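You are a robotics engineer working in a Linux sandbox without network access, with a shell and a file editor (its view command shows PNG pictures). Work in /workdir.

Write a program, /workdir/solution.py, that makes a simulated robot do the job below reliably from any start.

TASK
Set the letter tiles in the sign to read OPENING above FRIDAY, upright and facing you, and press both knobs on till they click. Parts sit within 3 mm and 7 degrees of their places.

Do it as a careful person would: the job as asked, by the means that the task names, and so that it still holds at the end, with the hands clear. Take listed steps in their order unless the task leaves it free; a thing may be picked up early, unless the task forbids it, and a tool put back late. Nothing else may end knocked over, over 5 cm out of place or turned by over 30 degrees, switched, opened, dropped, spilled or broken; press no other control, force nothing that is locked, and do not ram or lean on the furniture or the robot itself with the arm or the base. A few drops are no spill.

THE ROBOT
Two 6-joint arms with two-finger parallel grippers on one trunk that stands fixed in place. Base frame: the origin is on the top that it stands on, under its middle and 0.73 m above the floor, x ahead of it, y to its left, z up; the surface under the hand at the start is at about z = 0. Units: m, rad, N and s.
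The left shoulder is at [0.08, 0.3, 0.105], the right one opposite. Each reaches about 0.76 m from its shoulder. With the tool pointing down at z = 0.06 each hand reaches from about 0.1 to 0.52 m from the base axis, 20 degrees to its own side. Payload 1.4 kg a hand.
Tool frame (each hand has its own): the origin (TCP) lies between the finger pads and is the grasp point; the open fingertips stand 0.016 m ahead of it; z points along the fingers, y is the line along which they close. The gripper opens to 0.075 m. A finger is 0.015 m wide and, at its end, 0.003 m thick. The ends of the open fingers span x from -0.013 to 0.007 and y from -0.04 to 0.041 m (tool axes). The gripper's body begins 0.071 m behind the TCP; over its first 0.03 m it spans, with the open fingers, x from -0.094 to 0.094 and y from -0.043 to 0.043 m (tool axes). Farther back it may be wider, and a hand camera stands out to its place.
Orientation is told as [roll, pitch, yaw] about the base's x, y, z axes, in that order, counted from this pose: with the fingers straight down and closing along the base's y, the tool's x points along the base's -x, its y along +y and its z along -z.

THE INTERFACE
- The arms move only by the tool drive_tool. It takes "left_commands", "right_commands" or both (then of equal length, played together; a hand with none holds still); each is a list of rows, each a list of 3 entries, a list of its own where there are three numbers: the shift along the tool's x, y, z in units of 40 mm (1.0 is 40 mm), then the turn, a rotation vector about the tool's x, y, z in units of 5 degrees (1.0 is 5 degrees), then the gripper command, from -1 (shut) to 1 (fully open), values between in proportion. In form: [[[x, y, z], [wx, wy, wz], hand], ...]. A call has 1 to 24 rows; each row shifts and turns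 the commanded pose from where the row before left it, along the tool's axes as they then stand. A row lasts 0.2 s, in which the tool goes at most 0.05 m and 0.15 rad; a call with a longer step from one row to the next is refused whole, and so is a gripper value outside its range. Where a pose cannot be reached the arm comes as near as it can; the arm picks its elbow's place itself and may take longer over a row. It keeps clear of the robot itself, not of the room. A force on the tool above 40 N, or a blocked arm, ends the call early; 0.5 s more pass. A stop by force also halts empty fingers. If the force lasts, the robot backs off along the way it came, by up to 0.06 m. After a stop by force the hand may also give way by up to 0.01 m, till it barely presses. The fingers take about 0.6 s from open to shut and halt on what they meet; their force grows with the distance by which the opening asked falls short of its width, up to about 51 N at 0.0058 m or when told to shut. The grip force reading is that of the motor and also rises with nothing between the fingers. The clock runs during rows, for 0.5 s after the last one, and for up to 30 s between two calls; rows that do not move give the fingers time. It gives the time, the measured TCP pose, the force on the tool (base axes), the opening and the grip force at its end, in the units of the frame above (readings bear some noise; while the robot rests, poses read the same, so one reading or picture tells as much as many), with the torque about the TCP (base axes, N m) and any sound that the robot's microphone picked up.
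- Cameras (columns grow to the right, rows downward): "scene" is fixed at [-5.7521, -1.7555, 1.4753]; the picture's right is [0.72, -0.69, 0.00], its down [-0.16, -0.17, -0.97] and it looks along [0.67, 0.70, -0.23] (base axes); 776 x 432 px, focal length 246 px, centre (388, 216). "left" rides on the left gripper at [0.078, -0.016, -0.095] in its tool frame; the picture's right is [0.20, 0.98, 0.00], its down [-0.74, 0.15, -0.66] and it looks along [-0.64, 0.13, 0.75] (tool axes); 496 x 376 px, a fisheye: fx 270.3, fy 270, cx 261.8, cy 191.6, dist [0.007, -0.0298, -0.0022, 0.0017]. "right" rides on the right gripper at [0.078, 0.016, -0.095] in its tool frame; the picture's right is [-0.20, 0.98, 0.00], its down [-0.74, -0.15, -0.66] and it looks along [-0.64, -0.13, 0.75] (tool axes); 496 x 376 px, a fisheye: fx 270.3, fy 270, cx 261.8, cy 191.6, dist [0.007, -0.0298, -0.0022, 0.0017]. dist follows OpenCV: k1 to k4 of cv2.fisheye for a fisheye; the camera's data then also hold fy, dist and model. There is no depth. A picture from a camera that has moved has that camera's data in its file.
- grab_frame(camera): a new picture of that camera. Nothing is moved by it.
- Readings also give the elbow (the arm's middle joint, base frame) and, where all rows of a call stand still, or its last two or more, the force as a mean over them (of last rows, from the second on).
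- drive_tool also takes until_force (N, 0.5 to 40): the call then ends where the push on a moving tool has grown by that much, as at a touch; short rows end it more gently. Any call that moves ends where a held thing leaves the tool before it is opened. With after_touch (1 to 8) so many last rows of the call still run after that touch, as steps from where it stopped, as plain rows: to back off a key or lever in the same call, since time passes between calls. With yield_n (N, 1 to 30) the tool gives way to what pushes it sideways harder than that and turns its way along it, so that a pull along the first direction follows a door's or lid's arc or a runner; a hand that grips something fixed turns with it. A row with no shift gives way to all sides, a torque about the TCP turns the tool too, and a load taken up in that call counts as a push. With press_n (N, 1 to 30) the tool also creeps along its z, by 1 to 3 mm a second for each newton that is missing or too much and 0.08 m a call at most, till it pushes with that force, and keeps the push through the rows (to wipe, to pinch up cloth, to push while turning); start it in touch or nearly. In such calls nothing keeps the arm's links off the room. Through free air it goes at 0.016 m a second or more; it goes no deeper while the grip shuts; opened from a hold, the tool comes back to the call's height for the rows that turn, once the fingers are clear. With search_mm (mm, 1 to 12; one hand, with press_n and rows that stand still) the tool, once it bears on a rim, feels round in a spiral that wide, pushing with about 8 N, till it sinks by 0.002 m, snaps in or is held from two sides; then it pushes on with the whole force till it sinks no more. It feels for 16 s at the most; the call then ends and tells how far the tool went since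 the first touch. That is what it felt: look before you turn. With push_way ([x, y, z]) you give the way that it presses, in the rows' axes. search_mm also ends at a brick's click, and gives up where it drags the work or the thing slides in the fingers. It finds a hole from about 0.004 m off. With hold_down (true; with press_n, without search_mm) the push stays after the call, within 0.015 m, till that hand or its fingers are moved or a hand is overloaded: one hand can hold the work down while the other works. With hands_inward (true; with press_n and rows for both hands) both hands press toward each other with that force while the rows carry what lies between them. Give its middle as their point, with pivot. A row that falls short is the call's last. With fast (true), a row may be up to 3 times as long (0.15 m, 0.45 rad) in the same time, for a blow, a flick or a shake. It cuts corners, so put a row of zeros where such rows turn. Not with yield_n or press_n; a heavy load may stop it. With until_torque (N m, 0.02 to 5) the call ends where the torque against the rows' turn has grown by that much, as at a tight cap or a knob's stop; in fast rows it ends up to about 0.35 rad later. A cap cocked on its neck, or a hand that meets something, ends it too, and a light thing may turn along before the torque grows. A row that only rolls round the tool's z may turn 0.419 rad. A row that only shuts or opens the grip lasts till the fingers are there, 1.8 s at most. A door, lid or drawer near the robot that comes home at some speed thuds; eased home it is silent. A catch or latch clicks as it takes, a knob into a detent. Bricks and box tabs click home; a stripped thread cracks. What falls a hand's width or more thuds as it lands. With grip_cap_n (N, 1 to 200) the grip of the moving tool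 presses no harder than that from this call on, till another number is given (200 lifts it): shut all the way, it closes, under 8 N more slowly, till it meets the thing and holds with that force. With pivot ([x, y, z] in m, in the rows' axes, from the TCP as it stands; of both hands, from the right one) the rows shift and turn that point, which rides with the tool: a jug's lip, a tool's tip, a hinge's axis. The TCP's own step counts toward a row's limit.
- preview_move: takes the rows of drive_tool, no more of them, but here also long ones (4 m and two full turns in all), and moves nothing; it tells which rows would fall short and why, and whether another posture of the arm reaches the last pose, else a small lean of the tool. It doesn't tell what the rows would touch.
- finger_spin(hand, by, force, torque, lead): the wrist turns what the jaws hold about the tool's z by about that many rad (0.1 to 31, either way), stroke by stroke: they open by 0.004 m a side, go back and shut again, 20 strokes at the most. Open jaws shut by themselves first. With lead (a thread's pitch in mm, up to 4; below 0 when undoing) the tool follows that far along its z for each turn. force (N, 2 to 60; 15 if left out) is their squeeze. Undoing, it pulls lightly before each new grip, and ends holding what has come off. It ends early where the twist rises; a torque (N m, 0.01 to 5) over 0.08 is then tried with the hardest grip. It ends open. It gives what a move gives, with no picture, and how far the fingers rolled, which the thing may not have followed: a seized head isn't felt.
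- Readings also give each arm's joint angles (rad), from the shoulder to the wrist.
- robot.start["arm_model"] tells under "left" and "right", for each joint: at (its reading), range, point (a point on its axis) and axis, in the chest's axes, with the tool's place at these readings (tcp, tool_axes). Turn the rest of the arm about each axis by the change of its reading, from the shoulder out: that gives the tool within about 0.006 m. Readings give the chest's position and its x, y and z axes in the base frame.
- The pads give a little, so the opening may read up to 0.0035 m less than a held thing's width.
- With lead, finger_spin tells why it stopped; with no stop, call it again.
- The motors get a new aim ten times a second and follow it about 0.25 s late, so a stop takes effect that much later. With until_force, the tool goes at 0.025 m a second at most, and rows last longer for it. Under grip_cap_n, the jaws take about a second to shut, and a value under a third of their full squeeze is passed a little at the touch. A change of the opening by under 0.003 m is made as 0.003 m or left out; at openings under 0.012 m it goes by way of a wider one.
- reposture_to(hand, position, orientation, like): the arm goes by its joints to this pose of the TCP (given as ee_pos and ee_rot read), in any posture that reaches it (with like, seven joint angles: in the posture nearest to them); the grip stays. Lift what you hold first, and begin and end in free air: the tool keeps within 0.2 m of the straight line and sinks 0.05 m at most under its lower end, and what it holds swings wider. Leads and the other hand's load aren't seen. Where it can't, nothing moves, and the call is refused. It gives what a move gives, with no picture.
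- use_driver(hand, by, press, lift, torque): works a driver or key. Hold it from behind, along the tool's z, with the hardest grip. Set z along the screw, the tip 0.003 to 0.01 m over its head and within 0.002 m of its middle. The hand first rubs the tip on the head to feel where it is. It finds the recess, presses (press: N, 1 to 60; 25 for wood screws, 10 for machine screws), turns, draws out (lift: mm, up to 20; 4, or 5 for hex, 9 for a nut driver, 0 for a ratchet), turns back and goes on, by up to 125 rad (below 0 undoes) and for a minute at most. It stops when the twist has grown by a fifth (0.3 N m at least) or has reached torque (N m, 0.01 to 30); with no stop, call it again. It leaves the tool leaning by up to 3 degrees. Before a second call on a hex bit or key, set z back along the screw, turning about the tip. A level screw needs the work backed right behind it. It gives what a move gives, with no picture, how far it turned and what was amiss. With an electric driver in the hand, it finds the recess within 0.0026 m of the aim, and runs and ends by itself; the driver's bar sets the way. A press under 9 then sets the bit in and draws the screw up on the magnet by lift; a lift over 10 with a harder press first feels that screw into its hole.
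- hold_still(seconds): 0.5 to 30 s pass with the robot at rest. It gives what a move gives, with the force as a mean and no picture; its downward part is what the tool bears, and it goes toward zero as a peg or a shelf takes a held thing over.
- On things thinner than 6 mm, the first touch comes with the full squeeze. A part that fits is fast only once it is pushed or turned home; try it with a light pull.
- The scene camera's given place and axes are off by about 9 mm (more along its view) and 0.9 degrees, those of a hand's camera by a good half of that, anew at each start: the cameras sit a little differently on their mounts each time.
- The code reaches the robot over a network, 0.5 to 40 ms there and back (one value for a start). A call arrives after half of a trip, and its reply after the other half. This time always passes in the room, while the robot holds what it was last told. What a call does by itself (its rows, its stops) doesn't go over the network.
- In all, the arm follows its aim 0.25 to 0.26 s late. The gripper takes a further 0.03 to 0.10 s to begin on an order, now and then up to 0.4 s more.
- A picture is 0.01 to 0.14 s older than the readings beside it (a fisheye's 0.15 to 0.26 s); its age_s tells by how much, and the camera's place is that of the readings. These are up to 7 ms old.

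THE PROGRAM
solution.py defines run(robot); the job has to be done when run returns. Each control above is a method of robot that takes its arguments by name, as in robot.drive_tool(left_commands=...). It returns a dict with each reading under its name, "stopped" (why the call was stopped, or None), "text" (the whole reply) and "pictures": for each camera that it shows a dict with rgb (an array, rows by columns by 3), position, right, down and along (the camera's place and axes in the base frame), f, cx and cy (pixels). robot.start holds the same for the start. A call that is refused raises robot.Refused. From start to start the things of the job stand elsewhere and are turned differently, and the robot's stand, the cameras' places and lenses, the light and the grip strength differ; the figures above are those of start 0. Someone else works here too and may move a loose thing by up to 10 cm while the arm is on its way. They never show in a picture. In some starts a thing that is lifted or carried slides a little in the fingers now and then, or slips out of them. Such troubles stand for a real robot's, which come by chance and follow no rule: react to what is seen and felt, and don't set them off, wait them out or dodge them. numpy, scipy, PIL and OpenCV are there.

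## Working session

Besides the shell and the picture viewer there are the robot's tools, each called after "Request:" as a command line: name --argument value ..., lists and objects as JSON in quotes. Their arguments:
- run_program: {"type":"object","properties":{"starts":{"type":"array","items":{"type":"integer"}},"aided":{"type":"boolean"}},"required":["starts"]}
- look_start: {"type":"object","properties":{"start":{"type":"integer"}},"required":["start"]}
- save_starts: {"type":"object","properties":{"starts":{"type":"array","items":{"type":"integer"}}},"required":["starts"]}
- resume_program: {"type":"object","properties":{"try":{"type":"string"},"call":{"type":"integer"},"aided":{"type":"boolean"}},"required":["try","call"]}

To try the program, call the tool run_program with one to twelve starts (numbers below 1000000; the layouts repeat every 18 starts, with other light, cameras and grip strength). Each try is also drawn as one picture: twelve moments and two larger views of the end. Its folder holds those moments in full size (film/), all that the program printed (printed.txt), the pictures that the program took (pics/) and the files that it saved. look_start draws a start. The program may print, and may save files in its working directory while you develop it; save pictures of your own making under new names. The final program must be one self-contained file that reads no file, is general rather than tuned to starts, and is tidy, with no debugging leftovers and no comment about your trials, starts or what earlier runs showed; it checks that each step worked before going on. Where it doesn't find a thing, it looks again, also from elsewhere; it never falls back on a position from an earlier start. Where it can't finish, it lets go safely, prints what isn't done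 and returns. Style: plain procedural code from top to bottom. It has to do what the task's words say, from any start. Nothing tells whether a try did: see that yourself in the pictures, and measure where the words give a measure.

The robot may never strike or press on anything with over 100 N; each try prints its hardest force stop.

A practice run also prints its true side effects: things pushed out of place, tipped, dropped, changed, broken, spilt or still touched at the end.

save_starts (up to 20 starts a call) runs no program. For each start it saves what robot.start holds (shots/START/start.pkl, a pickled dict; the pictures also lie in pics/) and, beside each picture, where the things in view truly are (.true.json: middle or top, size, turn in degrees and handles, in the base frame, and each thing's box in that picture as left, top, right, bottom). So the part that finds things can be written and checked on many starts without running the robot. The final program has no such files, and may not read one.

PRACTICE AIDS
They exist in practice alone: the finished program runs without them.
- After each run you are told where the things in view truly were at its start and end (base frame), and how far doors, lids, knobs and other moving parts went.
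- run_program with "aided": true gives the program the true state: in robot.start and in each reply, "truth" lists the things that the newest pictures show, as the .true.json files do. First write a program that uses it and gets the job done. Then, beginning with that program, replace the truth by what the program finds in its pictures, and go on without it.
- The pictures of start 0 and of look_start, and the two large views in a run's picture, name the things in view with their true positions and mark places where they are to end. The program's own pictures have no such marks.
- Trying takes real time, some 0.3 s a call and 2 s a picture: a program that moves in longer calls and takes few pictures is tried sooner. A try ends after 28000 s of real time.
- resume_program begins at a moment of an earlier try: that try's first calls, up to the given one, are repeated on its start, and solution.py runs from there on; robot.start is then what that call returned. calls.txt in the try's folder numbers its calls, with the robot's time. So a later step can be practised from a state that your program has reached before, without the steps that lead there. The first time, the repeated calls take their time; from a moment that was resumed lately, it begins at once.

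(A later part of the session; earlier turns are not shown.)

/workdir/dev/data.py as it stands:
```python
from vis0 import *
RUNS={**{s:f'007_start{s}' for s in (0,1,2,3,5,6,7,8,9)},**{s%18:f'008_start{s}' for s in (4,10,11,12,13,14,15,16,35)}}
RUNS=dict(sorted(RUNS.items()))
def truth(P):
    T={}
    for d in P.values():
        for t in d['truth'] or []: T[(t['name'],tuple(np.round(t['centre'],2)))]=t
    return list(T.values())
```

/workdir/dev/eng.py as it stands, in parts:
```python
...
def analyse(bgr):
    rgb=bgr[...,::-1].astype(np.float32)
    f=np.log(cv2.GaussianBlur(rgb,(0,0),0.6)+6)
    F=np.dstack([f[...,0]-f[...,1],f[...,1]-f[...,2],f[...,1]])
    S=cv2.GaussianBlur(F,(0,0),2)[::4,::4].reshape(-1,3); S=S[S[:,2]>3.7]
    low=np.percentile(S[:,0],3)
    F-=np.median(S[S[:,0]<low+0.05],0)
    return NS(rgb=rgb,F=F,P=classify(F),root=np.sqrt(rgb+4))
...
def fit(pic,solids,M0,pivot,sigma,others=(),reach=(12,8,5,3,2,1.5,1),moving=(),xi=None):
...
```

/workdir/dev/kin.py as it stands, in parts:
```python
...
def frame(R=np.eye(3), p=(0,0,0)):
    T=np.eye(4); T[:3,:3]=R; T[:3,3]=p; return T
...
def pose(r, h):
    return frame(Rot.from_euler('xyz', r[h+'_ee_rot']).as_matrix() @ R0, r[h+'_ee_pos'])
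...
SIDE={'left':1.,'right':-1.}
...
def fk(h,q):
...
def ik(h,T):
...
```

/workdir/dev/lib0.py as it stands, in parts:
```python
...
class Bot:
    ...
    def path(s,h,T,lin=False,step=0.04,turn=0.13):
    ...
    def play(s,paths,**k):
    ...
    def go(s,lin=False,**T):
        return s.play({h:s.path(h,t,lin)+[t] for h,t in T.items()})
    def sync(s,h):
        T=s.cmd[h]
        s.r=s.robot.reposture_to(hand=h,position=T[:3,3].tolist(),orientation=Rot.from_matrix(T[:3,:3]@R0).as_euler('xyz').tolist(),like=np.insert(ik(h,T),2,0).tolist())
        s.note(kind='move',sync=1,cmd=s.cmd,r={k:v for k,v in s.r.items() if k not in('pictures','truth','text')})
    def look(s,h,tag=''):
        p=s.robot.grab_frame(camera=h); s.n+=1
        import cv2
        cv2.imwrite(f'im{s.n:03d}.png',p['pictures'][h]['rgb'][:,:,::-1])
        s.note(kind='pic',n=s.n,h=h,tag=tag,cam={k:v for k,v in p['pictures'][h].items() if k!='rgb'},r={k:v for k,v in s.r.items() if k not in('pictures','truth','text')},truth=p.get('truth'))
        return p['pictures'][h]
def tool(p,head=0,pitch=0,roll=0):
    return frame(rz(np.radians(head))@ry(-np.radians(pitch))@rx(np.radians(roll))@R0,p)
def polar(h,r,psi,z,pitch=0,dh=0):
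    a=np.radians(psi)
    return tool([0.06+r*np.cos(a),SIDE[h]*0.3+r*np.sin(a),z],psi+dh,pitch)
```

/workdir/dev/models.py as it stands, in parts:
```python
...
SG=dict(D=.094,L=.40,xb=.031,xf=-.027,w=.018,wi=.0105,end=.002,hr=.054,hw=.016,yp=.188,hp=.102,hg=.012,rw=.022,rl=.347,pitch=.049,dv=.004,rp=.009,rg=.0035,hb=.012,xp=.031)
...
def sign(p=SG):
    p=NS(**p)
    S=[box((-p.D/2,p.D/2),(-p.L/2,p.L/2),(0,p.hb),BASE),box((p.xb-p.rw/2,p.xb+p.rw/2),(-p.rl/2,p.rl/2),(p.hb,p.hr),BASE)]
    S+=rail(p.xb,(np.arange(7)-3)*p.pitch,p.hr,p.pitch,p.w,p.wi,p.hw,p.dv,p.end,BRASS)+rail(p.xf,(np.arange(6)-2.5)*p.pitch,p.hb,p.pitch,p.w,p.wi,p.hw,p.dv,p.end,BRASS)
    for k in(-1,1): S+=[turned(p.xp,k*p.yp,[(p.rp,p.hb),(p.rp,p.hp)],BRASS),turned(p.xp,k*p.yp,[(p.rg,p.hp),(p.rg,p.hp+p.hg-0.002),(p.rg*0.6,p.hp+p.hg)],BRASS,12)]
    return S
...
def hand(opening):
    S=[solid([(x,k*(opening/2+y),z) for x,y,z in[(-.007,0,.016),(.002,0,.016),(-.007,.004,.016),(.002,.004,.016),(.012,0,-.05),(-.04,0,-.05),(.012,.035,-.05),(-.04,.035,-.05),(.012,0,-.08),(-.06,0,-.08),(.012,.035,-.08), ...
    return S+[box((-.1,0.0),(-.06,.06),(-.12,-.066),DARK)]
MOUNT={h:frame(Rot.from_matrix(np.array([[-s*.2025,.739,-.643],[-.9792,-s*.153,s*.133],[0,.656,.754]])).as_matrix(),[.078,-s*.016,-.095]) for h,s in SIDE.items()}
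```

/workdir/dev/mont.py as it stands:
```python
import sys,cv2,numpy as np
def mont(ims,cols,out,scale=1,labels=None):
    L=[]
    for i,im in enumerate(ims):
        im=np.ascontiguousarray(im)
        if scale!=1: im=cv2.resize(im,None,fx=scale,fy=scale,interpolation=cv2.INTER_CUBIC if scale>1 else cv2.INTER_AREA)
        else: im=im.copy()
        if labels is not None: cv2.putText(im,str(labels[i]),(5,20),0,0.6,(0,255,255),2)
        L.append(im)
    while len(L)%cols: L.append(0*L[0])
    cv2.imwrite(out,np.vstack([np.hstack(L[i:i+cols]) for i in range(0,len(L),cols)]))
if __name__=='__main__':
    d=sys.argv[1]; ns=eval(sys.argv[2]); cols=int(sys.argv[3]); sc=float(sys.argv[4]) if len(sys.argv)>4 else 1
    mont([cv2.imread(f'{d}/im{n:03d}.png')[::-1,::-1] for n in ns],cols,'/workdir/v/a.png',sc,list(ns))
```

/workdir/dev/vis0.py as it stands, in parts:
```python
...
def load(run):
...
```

View /workdir/v/a.png

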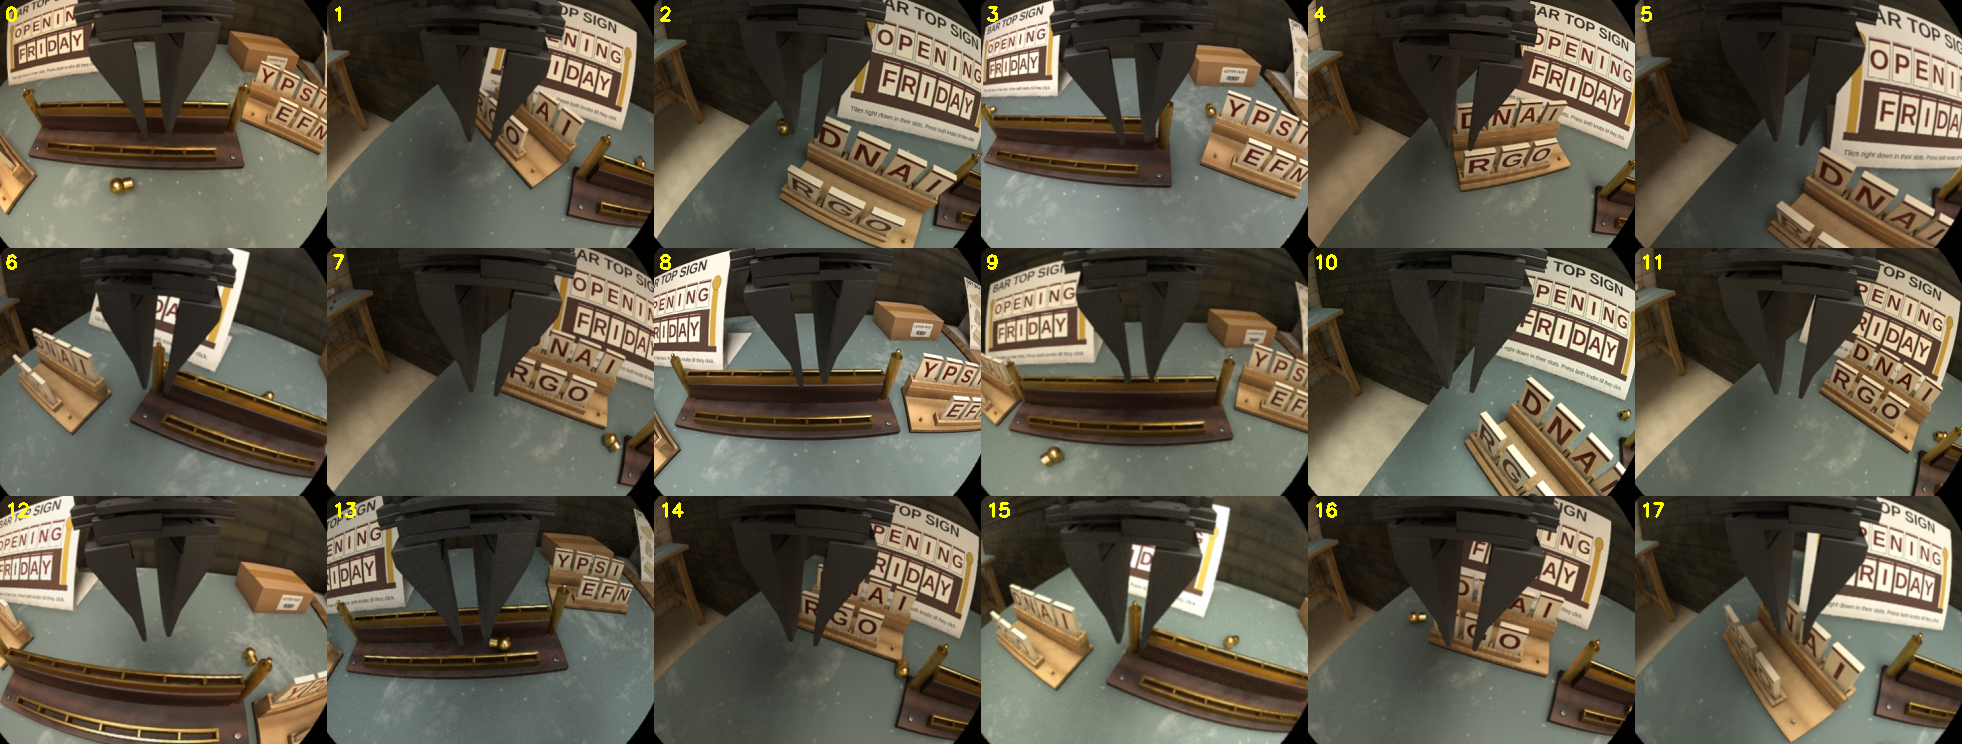

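```bash
cd /workdir/dev; cat > t2.py <<'E'
from data import *
from mont import mont
L=[]
for s,run in RUNS.items():
    P=load(run)
    for h in SIDE:
        v=np.median([np.median(d['im'][20:56,180:280,1]) for d in P.values() if d['h']==h]); L.append((v,s,h,P))
L.sort(key=lambda x:x[0]); print([(int(v),s,h[0]) for v,s,h,_ in L])
ims=[];lab=[]
for v,s,h,P in L[:1]+L[-2:]:
    for n in ((5,7,9,11) if h=='left' else (4,6,8,10)): ims.append(P[n]['im']); lab.append(f'{s}{h[0]}{n}')
mont(ims,4,'../v/a.png',1,lab)
E
python3 t2.py
```

```text
[(22, 8, 'l'), (23, 5, 'l'), (25, 6, 'l'), (26, 10, 'r'), (26, 1, 'l'), (26, 4, 'l'), (27, 7, 'l'), (28, 2, 'l'), (29, 3, 'l'), (29, 7, 'r'), (29, 11, 'l'), (29, 14, 'l'), (30, 0, 'l'), (30, 16, 'l'), (30, 2, 'r'), (31, 14, 'r'), (33, 9, 'r'), (33, 3, 'r'), (33, 15, 'l'), (33, 17, 'l'), (34, 1, 'r'), (34, 9, 'l'), (34, 11, 'r'), (34, 12, 'l'), (35, 12, 'r'), (35, 5, 'r'), (35, 13, 'r'), (36, 10, 'l'), (36, 16, 'r'), (36, 13, 'l'), (37, 4, 'r'), (37, 8, 'r'), (39, 15, 'r'), (40, 17, 'r'), (41, 0, 'r'), (71, 6, 'r')]
```

View /workdir/v/a.png

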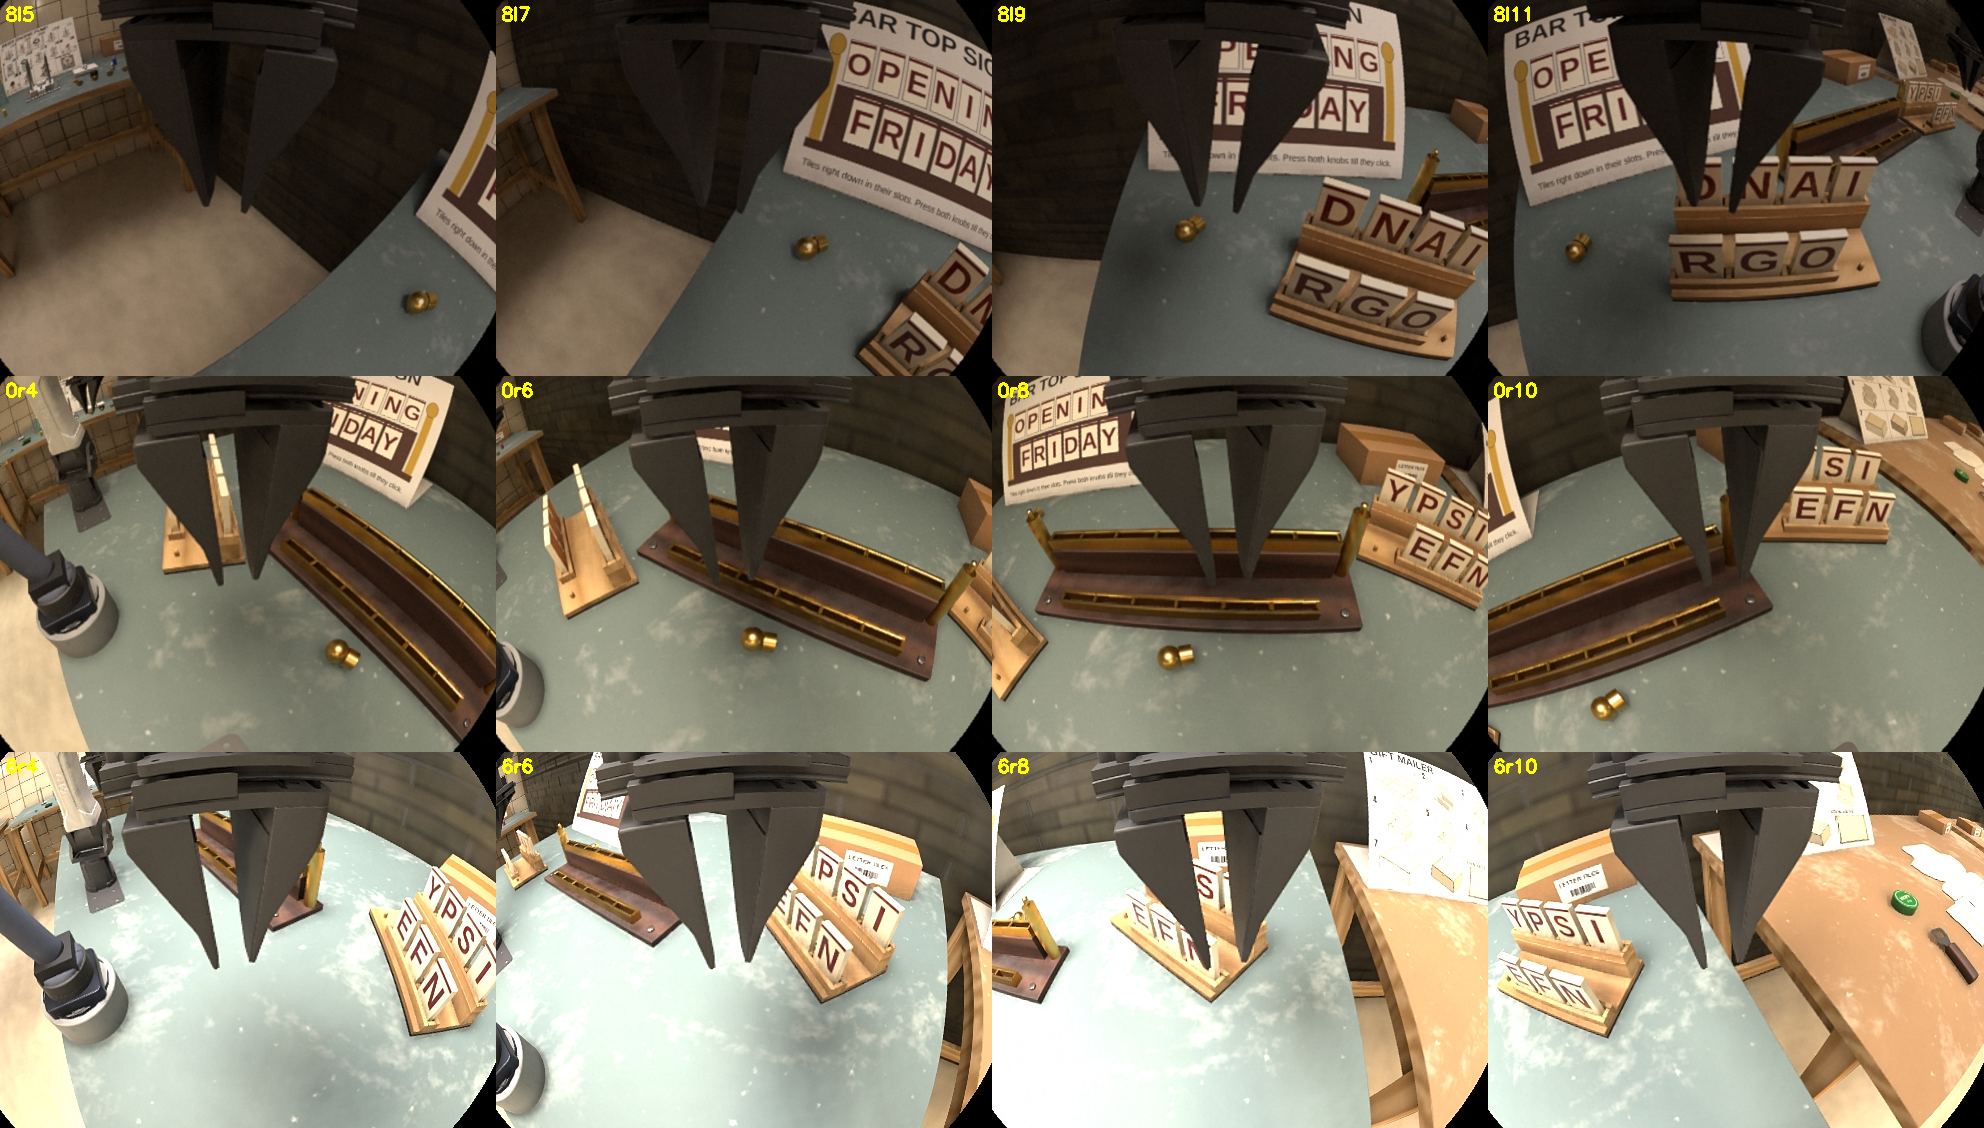

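```bash
cd /workdir; cat > solution.py <<'E'
import sys; sys.path.insert(0,'/workdir/dev')
from lib0 import *
def run(robot):
    b=Bot(robot); h='right'
    up={h:tool(b.cmd[h][:3,3]+[0,0,0.04],0,10) for h in SIDE}
    b.go(lin=True,**up)
    b.go(**{h:polar(h,0.25,SIDE[h]*20,0.22,17) for h in SIDE})
    b.sync(h); b.look(h,'open'); b.grip[h]=-0.4
    T=tool([0.31,-0.2,0.14],90,0); b.go(right=T); q0=ik(h,T); s=np.radians([1,1,-1,1,1,1])
    for a in np.r_[np.arange(0,3,.5),np.arange(3,-3,-.5),np.arange(-3,3,.5),np.arange(3,-.1,-.5)]:
        b.play({h:[fk(h,q0+a*s)]}); b.look(h,'tri')
    for k in range(3):
        b.play({h:[fk(h,q0)]*5}); b.look(h,'hold')
    for sg in (1,-1):
        for n in (1,3,8):
            b.play({h:[fk(h,q0+sg*s*a) for a in (1.5,3,4)]})
            b.play({h:[fk(h,q0+sg*s*4*(1-(k+1)/n)) for k in range(n)]}); b.look(h,f'app{sg}_{n}')
        b.play({h:[fk(h,q0+sg*s*a) for a in (2,2,-1.7,-1.7,1.4,1.4,-1.15,-1.15,.9,.9,-.7,-.7,.5,.5,-.3,-.3,0)]}); b.look(h,f'dith{sg}')
E
```

```text
(no output)
```

Request:
run_program --starts '[40,25]' --aided true

```text
start 40: the program ran to its end; ended at 66 s after 107 calls; force stops 0; side effects: none; picture: runs/009_start40/film.png
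truly, at the start (base frame, m): letter d tile middle [0.349, 0.382, 0.073], turned -54.0 degrees; letter n tile middle [0.38, 0.338, 0.073], turned -54.0 degrees; letter a tile middle [0.412, 0.294, 0.073], turned -54.0 degrees; letter i tile middle [0.439, 0.249, 0.073], turned -54.0 degrees; letter r tile middle [0.292, 0.341, 0.045], turned -54.0 degrees; letter g tile middle [0.324, 0.297, 0.045], turned -54.0 degrees; letter o tile middle [0.355, 0.253, 0.045], turned -54.0 degrees; letter y tile middle [0.436, -0.403, 0.073], turned -85.0 degrees; letter p tile middle [0.44, -0.457, 0.073], turned -85.0 degrees; letter i tile middle [0.449, -0.564, 0.073], turned -85.0 degrees; letter e tile middle [0.37, -0.463, 0.045], turned -85.0 degrees; letter f tile middle [0.375, -0.516, 0.045], turned -85.0 degrees; letter n tile middle [0.379, -0.57, 0.045], turned -85.0 degrees; sign knob middle [0.212, 0.0, 0.012], turned -75.0 degrees; sign knob middle [0.298, -0.262, 0.024], turned -33.0 degrees; tile holder middle [0.368, 0.295, 0.026], turned -54.0 degrees
truly, at the end (base frame, m): letter d tile middle [0.349, 0.382, 0.073], turned -54.0 degrees; letter n tile middle [0.38, 0.338, 0.073], turned -54.0 degrees; letter a tile middle [0.412, 0.294, 0.073], turned -54.0 degrees; letter i tile middle [0.439, 0.249, 0.073], turned -54.0 degrees; letter r tile middle [0.292, 0.341, 0.045], turned -54.0 degrees; letter g tile middle [0.324, 0.297, 0.045], turned -54.0 degrees; letter o tile middle [0.355, 0.253, 0.045], turned -54.0 degrees; letter y tile middle [0.436, -0.403, 0.073], turned -85.0 degrees; letter p tile middle [0.44, -0.457, 0.073], turned -85.0 degrees; letter i tile middle [0.449, -0.564, 0.073], turned -85.0 degrees; letter e tile middle [0.37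, -0.463, 0.045], turned -85.0 degrees; letter f tile middle [0.375, -0.516, 0.045], turned -85.0 degrees; sign knob middle [0.212, 0.0, 0.012], turned -75.0 degrees; sign knob middle [0.298, -0.262, 0.024], turned -33.0 degrees; tile holder middle [0.368, 0.295, 0.026], turned -54.0 degrees; tile holder middle [0.407, -0.487, 0.026], turned -85.0 degrees

start 25: the program ran to its end; ended at 62 s after 107 calls; force stops 0; side effects: none; picture: runs/009_start25/film.png
truly, at the start (base frame, m): letter d tile middle [0.439, 0.353, 0.073], turned -87.0 degrees; letter n tile middle [0.441, 0.299, 0.073], turned -87.0 degrees; letter a tile middle [0.444, 0.247, 0.073], turned -87.0 degrees; letter i tile middle [0.446, 0.192, 0.073], turned -87.0 degrees; letter r tile middle [0.369, 0.35, 0.045], turned -87.0 degrees; letter g tile middle [0.371, 0.296, 0.045], turned -87.0 degrees; letter o tile middle [0.374, 0.242, 0.045], turned -87.0 degrees; letter y tile middle [0.287, -0.417, 0.073], turned -93.0 degrees; letter p tile middle [0.285, -0.471, 0.073], turned -93.0 degrees; letter i tile middle [0.28, -0.579, 0.073], turned -93.0 degrees; letter e tile middle [0.215, -0.468, 0.045], turned -93.0 degrees; letter f tile middle [0.213, -0.522, 0.045], turned -93.0 degrees; letter n tile middle [0.21, -0.576, 0.045], turned -93.0 degrees; sign knob middle [0.332, 0.143, 0.012], turned 147.0 degrees; sign knob middle [0.401, -0.241, 0.012], turned -25.0 degrees; tile holder middle [0.408, 0.271, 0.026], turned -87.0 degrees
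truly, at the end (base frame, m): letter d tile middle [0.439, 0.353, 0.073], turned -87.0 degrees; letter n tile middle [0.441, 0.299, 0.073], turned -87.0 degrees; letter a tile middle [0.444, 0.247, 0.073], turned -87.0 degrees; letter i tile middle [0.446, 0.192, 0.073], turned -87.0 degrees; letter r tile middle [0.369, 0.35, 0.045], turned -87.0 degrees; letter g tile middle [0.371, 0.296, 0.045], turned -87.0 degrees; letter o tile middle [0.374, 0.242, 0.045], turned -87.0 degrees; letter y tile middle [0.287, -0.417, 0.073], turned -93.0 degrees; letter f tile middle [0.213, -0.522, 0.045], turned -93.0 degrees; letter n tile middle [0.21, -0.576, 0.045], turned -93.0 degrees; sign knob middle [0.332, 0.143, 0.012], turned 147.0 degrees; sign knob middle [0.401, -0.241, 0.012], turned -25.0 degrees; tile holder middle [0.408, 0.271, 0.026], turned -87.0 degrees; tile holder middle [0.249, -0.496, 0.026], turned -93.0 degrees; sign drawing middle [0.623, 0.154, 0.133], turned -81.0 degrees
```

```bash
cd /workdir/dev; python3 -c "import matplotlib; print(matplotlib.__version__)"; cat > t3.py <<'E'
from models import *
from ba2 import fingers
SG.update(D=.0991,L=.4097,xb=.0304,xf=-.0297,w=.0189,wi=.01135,hw=.0156,yp=.1924,hp=.104,rw=.02575,rl=.3556,pitch=.05015,dv=.00375,rp=.0095,rg=.0038,hb=.012,xp=.0302)
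FG=dict(n0=.0059,f0=-.0055,i0=0,o0=.0026,z1=-.0045,n1=.0041,f1=-.0243,i1=.0006,o1=.0069,z2=-.0363,n2=.0053,f2=-.0552,i2=.0032,o2=.0183)
np.set_printoptions(precision=2)
h='right'
for run in ('009_start40','009_start25'):
    P=load(run); S=sign(); M=None; R=[]
    for n,d in P.items():
        if n==1: continue
        q=ik(h,pose(d['r'],h)); c=ik(h,d['cmd'])
        if n==2: q0=c
        qt=np.zeros(6); g=0
        if '40' in run:
            W=frame(rz(0.002),[.3115,-.1005,0]); pic=analyse(d['im']); oth=[(hand(d['r'][h+'_opening']),inv(MOUNT[h]))]
            C0=d['C'] if M is None else fk(h,q+off)@MOUNT[h]
            f=fit(pic,S,inv(C0)@W,np.eye(4),[.04]*3+[.015]*3,oth,reach=(16,12,8,5,3,2,1.5,1) if M is None else (5,3,2,1.5,1)); M=f.M
            qt=ik(h,W@inv(M)@inv(MOUNT[h])); off=qt-q; g=f.good
        R.append((d['tag'],np.degrees(c-q0),np.degrees(c-q),np.degrees(qt-q),g))
    m=np.mean([r[3] for r in R],0); print(run,m)
    for r in (R if '40' in run else R[6:19:2]+R[36:]): print(r[0],round(r[1][0],1),'lag',r[2],*(('true-read',r[3]-m) if '40' in run else ()))
E
python3 t3.py
```

```text
009_start40 [-1.52  2.64 -3.99  4.4  -0.22 -0.67]
tri 0.0 lag [ 0.41  1.14  0.41 -0.59  0.5  -0.51] true-read [ 0.38 -1.53  1.08 -0.55  0.47  0.63]
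tri 0.5 lag [ 0.77  0.93 -0.03 -0.2   0.85 -0.02] true-read [-0.16 -0.48  0.08 -0.02 -0.04  0.2 ]
tri 1.0 lag [ 0.66  1.25 -0.65  0.28  0.8   0.44] true-read [-0.41 -0.   -0.16  0.04 -0.25 -0.01]
tri 1.5 lag [ 0.32  1.14 -1.1   0.7   0.55  0.61] true-read [-0.33 -0.18 -0.1  -0.03 -0.03 -0.02]
tri 2.0 lag [ 0.49  1.   -1.3   0.94  0.62  0.87] true-read [-0.4  -0.47  0.23 -0.27 -0.27 -0.14]
tri 2.5 lag [ 0.69  0.76 -1.05  0.85  0.67  0.71] true-read [-0.33 -0.41  0.22 -0.25 -0.12 -0.35]
tri 3.0 lag [ 0.54  0.61 -0.81  0.67  0.8   0.77] true-read [-0.53 -0.55  0.43 -0.4  -0.13 -0.26]
tri 2.5 lag [ 0.02  0.09 -0.28  0.07  0.16  0.23] true-read [-0.14 -0.16  0.05 -0.14  0.05  0.  ]
tri 2.0 lag [-0.19 -0.34  0.16 -0.43 -0.22 -0.15] true-read [ 0.16 -0.06 -0.03 -0.13  0.17  0.13]
tri 1.5 lag [-0.63 -0.78  0.64 -0.83 -0.6  -0.75] true-read [ 0.2  -0.03 -0.06 -0.03  0.13  0.06]
tri 1.0 lag [-0.64 -1.21  1.07 -0.92 -0.69 -0.91] true-read [ 0.48  0.09 -0.14  0.13  0.35  0.28]
tri 0.5 lag [-0.63 -1.4   1.26 -1.09 -0.79 -1.06] true-read [ 0.38  0.04 -0.01  0.07  0.3   0.3 ]
tri 0.0 lag [-0.54 -1.33  1.28 -1.01 -0.77 -0.94] true-read [ 0.31  0.16 -0.16  0.24  0.16  0.2 ]
tri -0.5 lag [-0.71 -1.4   1.19 -0.86 -0.9  -1.1 ] true-read [ 0.43  0.17 -0.21  0.31  0.15  0.15]
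tri -1.0 lag [-0.48 -1.16  0.96 -0.89 -0.69 -0.64] true-read [ 0.45  0.59 -0.57  0.46  0.21  0.4 ]
tri -1.5 lag [-0.77 -1.2   1.16 -0.85 -0.79 -1.05] true-read [ 0.33  0.27 -0.02  0.19  0.2   0.1 ]
tri -2.0 lag [-0.72 -1.33  1.07 -0.82 -0.93 -0.84] true-read [ 0.31  0.52 -0.32  0.4   0.1   0.34]
tri -2.5 lag [-0.42 -1.2   1.02 -0.79 -0.85 -0.78] true-read [ 0.49  0.82 -0.48  0.54  0.12  0.19]
tri -3.0 lag [-0.61 -1.23  1.22 -1.05 -0.78 -0.65] true-read [ 0.17  0.72 -0.31  0.38  0.03  0.11]
tri -2.5 lag [-0.13 -0.74  0.68 -0.51 -0.28 -0.17] true-read [ 0.12  0.43 -0.24  0.32 -0.1  -0.05]
tri -2.0 lag [ 0.21 -0.28  0.15 -0.01  0.19  0.23] true-read [ 0.01  0.27 -0.19  0.28 -0.08 -0.1 ]
tri -1.5 lag [ 0.52  0.25 -0.35  0.41  0.59  0.77] true-read [-0.18  0.32 -0.23  0.22 -0.17 -0.06]
tri -1.0 lag [ 0.34  0.68 -0.79  0.57  0.63  0.78] true-read [-0.52  0.3  -0.18  0.01 -0.39 -0.5 ]
tri -0.5 lag [ 0.53  0.82 -0.99  0.63  0.67  0.7 ] true-read [-0.65  0.07  0.06 -0.18 -0.54 -0.57]
tri 0.0 lag [ 0.63  0.75 -0.96  0.65  0.8   0.93] true-read [-0.59 -0.    0.08 -0.15 -0.43 -0.36]
tri 0.5 lag [ 0.73  0.97 -1.14  0.6   0.86  1.15] true-read [-0.53  0.12 -0.05 -0.23 -0.3  -0.26]
tri 1.0 lag [ 0.71  0.79 -0.91  0.48  0.91  0.94] true-read [-0.58 -0.11  0.04 -0.29 -0.41 -0.49]
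tri 1.5 lag [ 0.42  0.92 -1.03  0.75  0.61  0.83] true-read [-0.47 -0.38  0.32 -0.29 -0.35 -0.33]
tri 2.0 lag [ 0.42  0.88 -1.08  0.74  0.68  0.75] true-read [-0.5  -0.6   0.55 -0.62 -0.21 -0.22]
tri 2.5 lag [ 0.62  0.56 -0.73  0.56  0.71  0.75] true-read [-0.38 -0.78  0.6  -0.49 -0.15 -0.36]
tri 3.0 lag [ 0.41  1.04 -1.2   0.77  0.71  0.75] true-read [-0.4  -0.26  0.13 -0.27 -0.04 -0.14]
tri 2.5 lag [ 0.    0.61 -0.75  0.35  0.15  0.23] true-read [-0.2   0.05 -0.1  -0.11 -0.04 -0.11]
tri 2.0 lag [-0.15  0.09 -0.23 -0.09 -0.26 -0.14] true-read [ 0.18 -0.02 -0.06 -0.05  0.08  0.04]
tri 1.5 lag [-0.56 -0.38  0.28 -0.53 -0.61 -0.6 ] true-read [ 0.29 -0.01 -0.04 -0.01  0.24  0.11]
tri 1.0 lag [-0.54 -0.87  0.81 -0.78 -0.56 -0.79] true-read [ 0.32 -0.05  0.03  0.13  0.19  0.08]
tri 0.5 lag [-0.42 -1.33  1.21 -1.09 -0.54 -0.96] true-read [ 0.68  0.01 -0.08  0.17  0.52  0.29]
tri 0.0 lag [-0.75 -1.35  1.13 -1.09 -0.62 -0.98] true-read [ 0.53 -0.04  0.12  0.    0.49  0.48]
hold 0.0 lag [-0.64 -1.25  1.03 -0.93 -0.59 -0.75] true-read [ 0.39  0.1  -0.04  0.09  0.24  0.3 ]
hold 0.0 lag [-0.63 -1.22  0.97 -0.9  -0.59 -0.74] true-read [ 0.35  0.18 -0.11  0.12  0.2   0.28]
hold 0.0 lag [-0.58 -1.29  1.05 -1.   -0.53 -0.69] true-read [ 0.33 -0.01  0.06 -0.01  0.23  0.25]
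app1_1 0.0 lag [-0.44 -1.58  1.39 -1.63 -1.24 -1.39] true-read [ 2.29  1.11 -1.15  0.99  1.3   1.3 ]
app1_3 0.0 lag [-0.54 -1.27  1.11 -1.1  -0.98 -1.17] true-read [ 1.18  0.56 -0.3   0.51  1.11  1.05]
app1_8 0.0 lag [-0.51 -1.03  0.84 -1.01 -0.69 -0.63] true-read [ 0.64  0.28 -0.29  0.36  0.6   0.72]
dith1 0.0 lag [-0.16 -0.07 -0.3  -0.03 -0.1  -0.09] true-read [ 0.17  0.08 -0.1   0.08  0.11  0.15]
app-1_1 0.0 lag [ 0.54  1.12 -1.13  1.18  1.32  1.5 ] true-read [-2.14 -1.09  1.39 -1.   -1.32 -1.39]
app-1_3 0.0 lag [ 0.25  0.8  -1.12  0.95  0.9   0.94] true-read [-1.1  -0.5   0.45 -0.51 -1.11 -1.04]
app-1_8 0.0 lag [ 0.57  0.96 -1.32  0.9   0.74  0.75] true-read [-0.61  0.37 -0.15 -0.04 -0.75 -0.91]
dith-1 0.0 lag [-0.1  -0.15  0.08 -0.14 -0.14 -0.09] true-read [-0.42  0.11 -0.02  0.01 -0.48 -0.45]
009_start25 [-30.3   -4.16 -97.02 -79.46 -90.35  59.67]
tri 3.0 lag [ 0.29  0.62 -0.88  0.77  0.58  0.4 ]
tri 2.0 lag [-0.38 -0.34  0.11 -0.33 -0.52 -0.56]
tri 1.0 lag [-0.6  -1.23  0.94 -0.74 -0.78 -0.64]
tri 0.0 lag [-0.49 -0.93  0.99 -0.84 -0.74 -0.77]
tri -1.0 lag [-0.4  -1.06  1.   -1.   -0.64 -0.67]
tri -2.0 lag [-0.39 -0.94  0.78 -0.82 -0.73 -0.51]
tri -3.0 lag [-0.27 -1.38  1.16 -0.96 -0.59 -0.42]
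tri 0.0 lag [-0.28 -1.25  1.06 -0.85 -0.65 -0.51]
hold 0.0 lag [-0.26 -1.16  0.97 -0.71 -0.53 -0.37]
hold 0.0 lag [-0.23 -1.14  0.92 -0.69 -0.53 -0.45]
hold 0.0 lag [-0.19 -1.17  0.96 -0.74 -0.5  -0.42]
app1_1 0.0 lag [-0.36 -1.58  1.19 -1.44 -1.37 -1.3 ]
app1_3 0.0 lag [-0.19 -1.44  1.36 -1.17 -0.86 -0.71]
app1_8 0.0 lag [-0.69 -1.06  0.96 -0.96 -0.77 -0.8 ]
dith1 0.0 lag [-0.37 -0.21 -0.22 -0.16  0.01 -0.24]
app-1_1 0.0 lag [ 0.47  0.94 -1.33  1.06  1.21  1.16]
app-1_3 0.0 lag [ 0.45  0.84 -0.87  0.67  1.15  1.02]
app-1_8 0.0 lag [ 0.64  1.09 -1.15  0.69  0.9   0.82]
dith-1 0.0 lag [ 0.14  0.08 -0.18 -0.23 -0.01 -0.07]Traceback (most recent call last):
  File "<string>", line 1, in <module>
    import matplotlib; print(matplotlib.__version__)
    ^^^^^^^^^^^^^^^^^
ModuleNotFoundError: No module named 'matplotlib'
```

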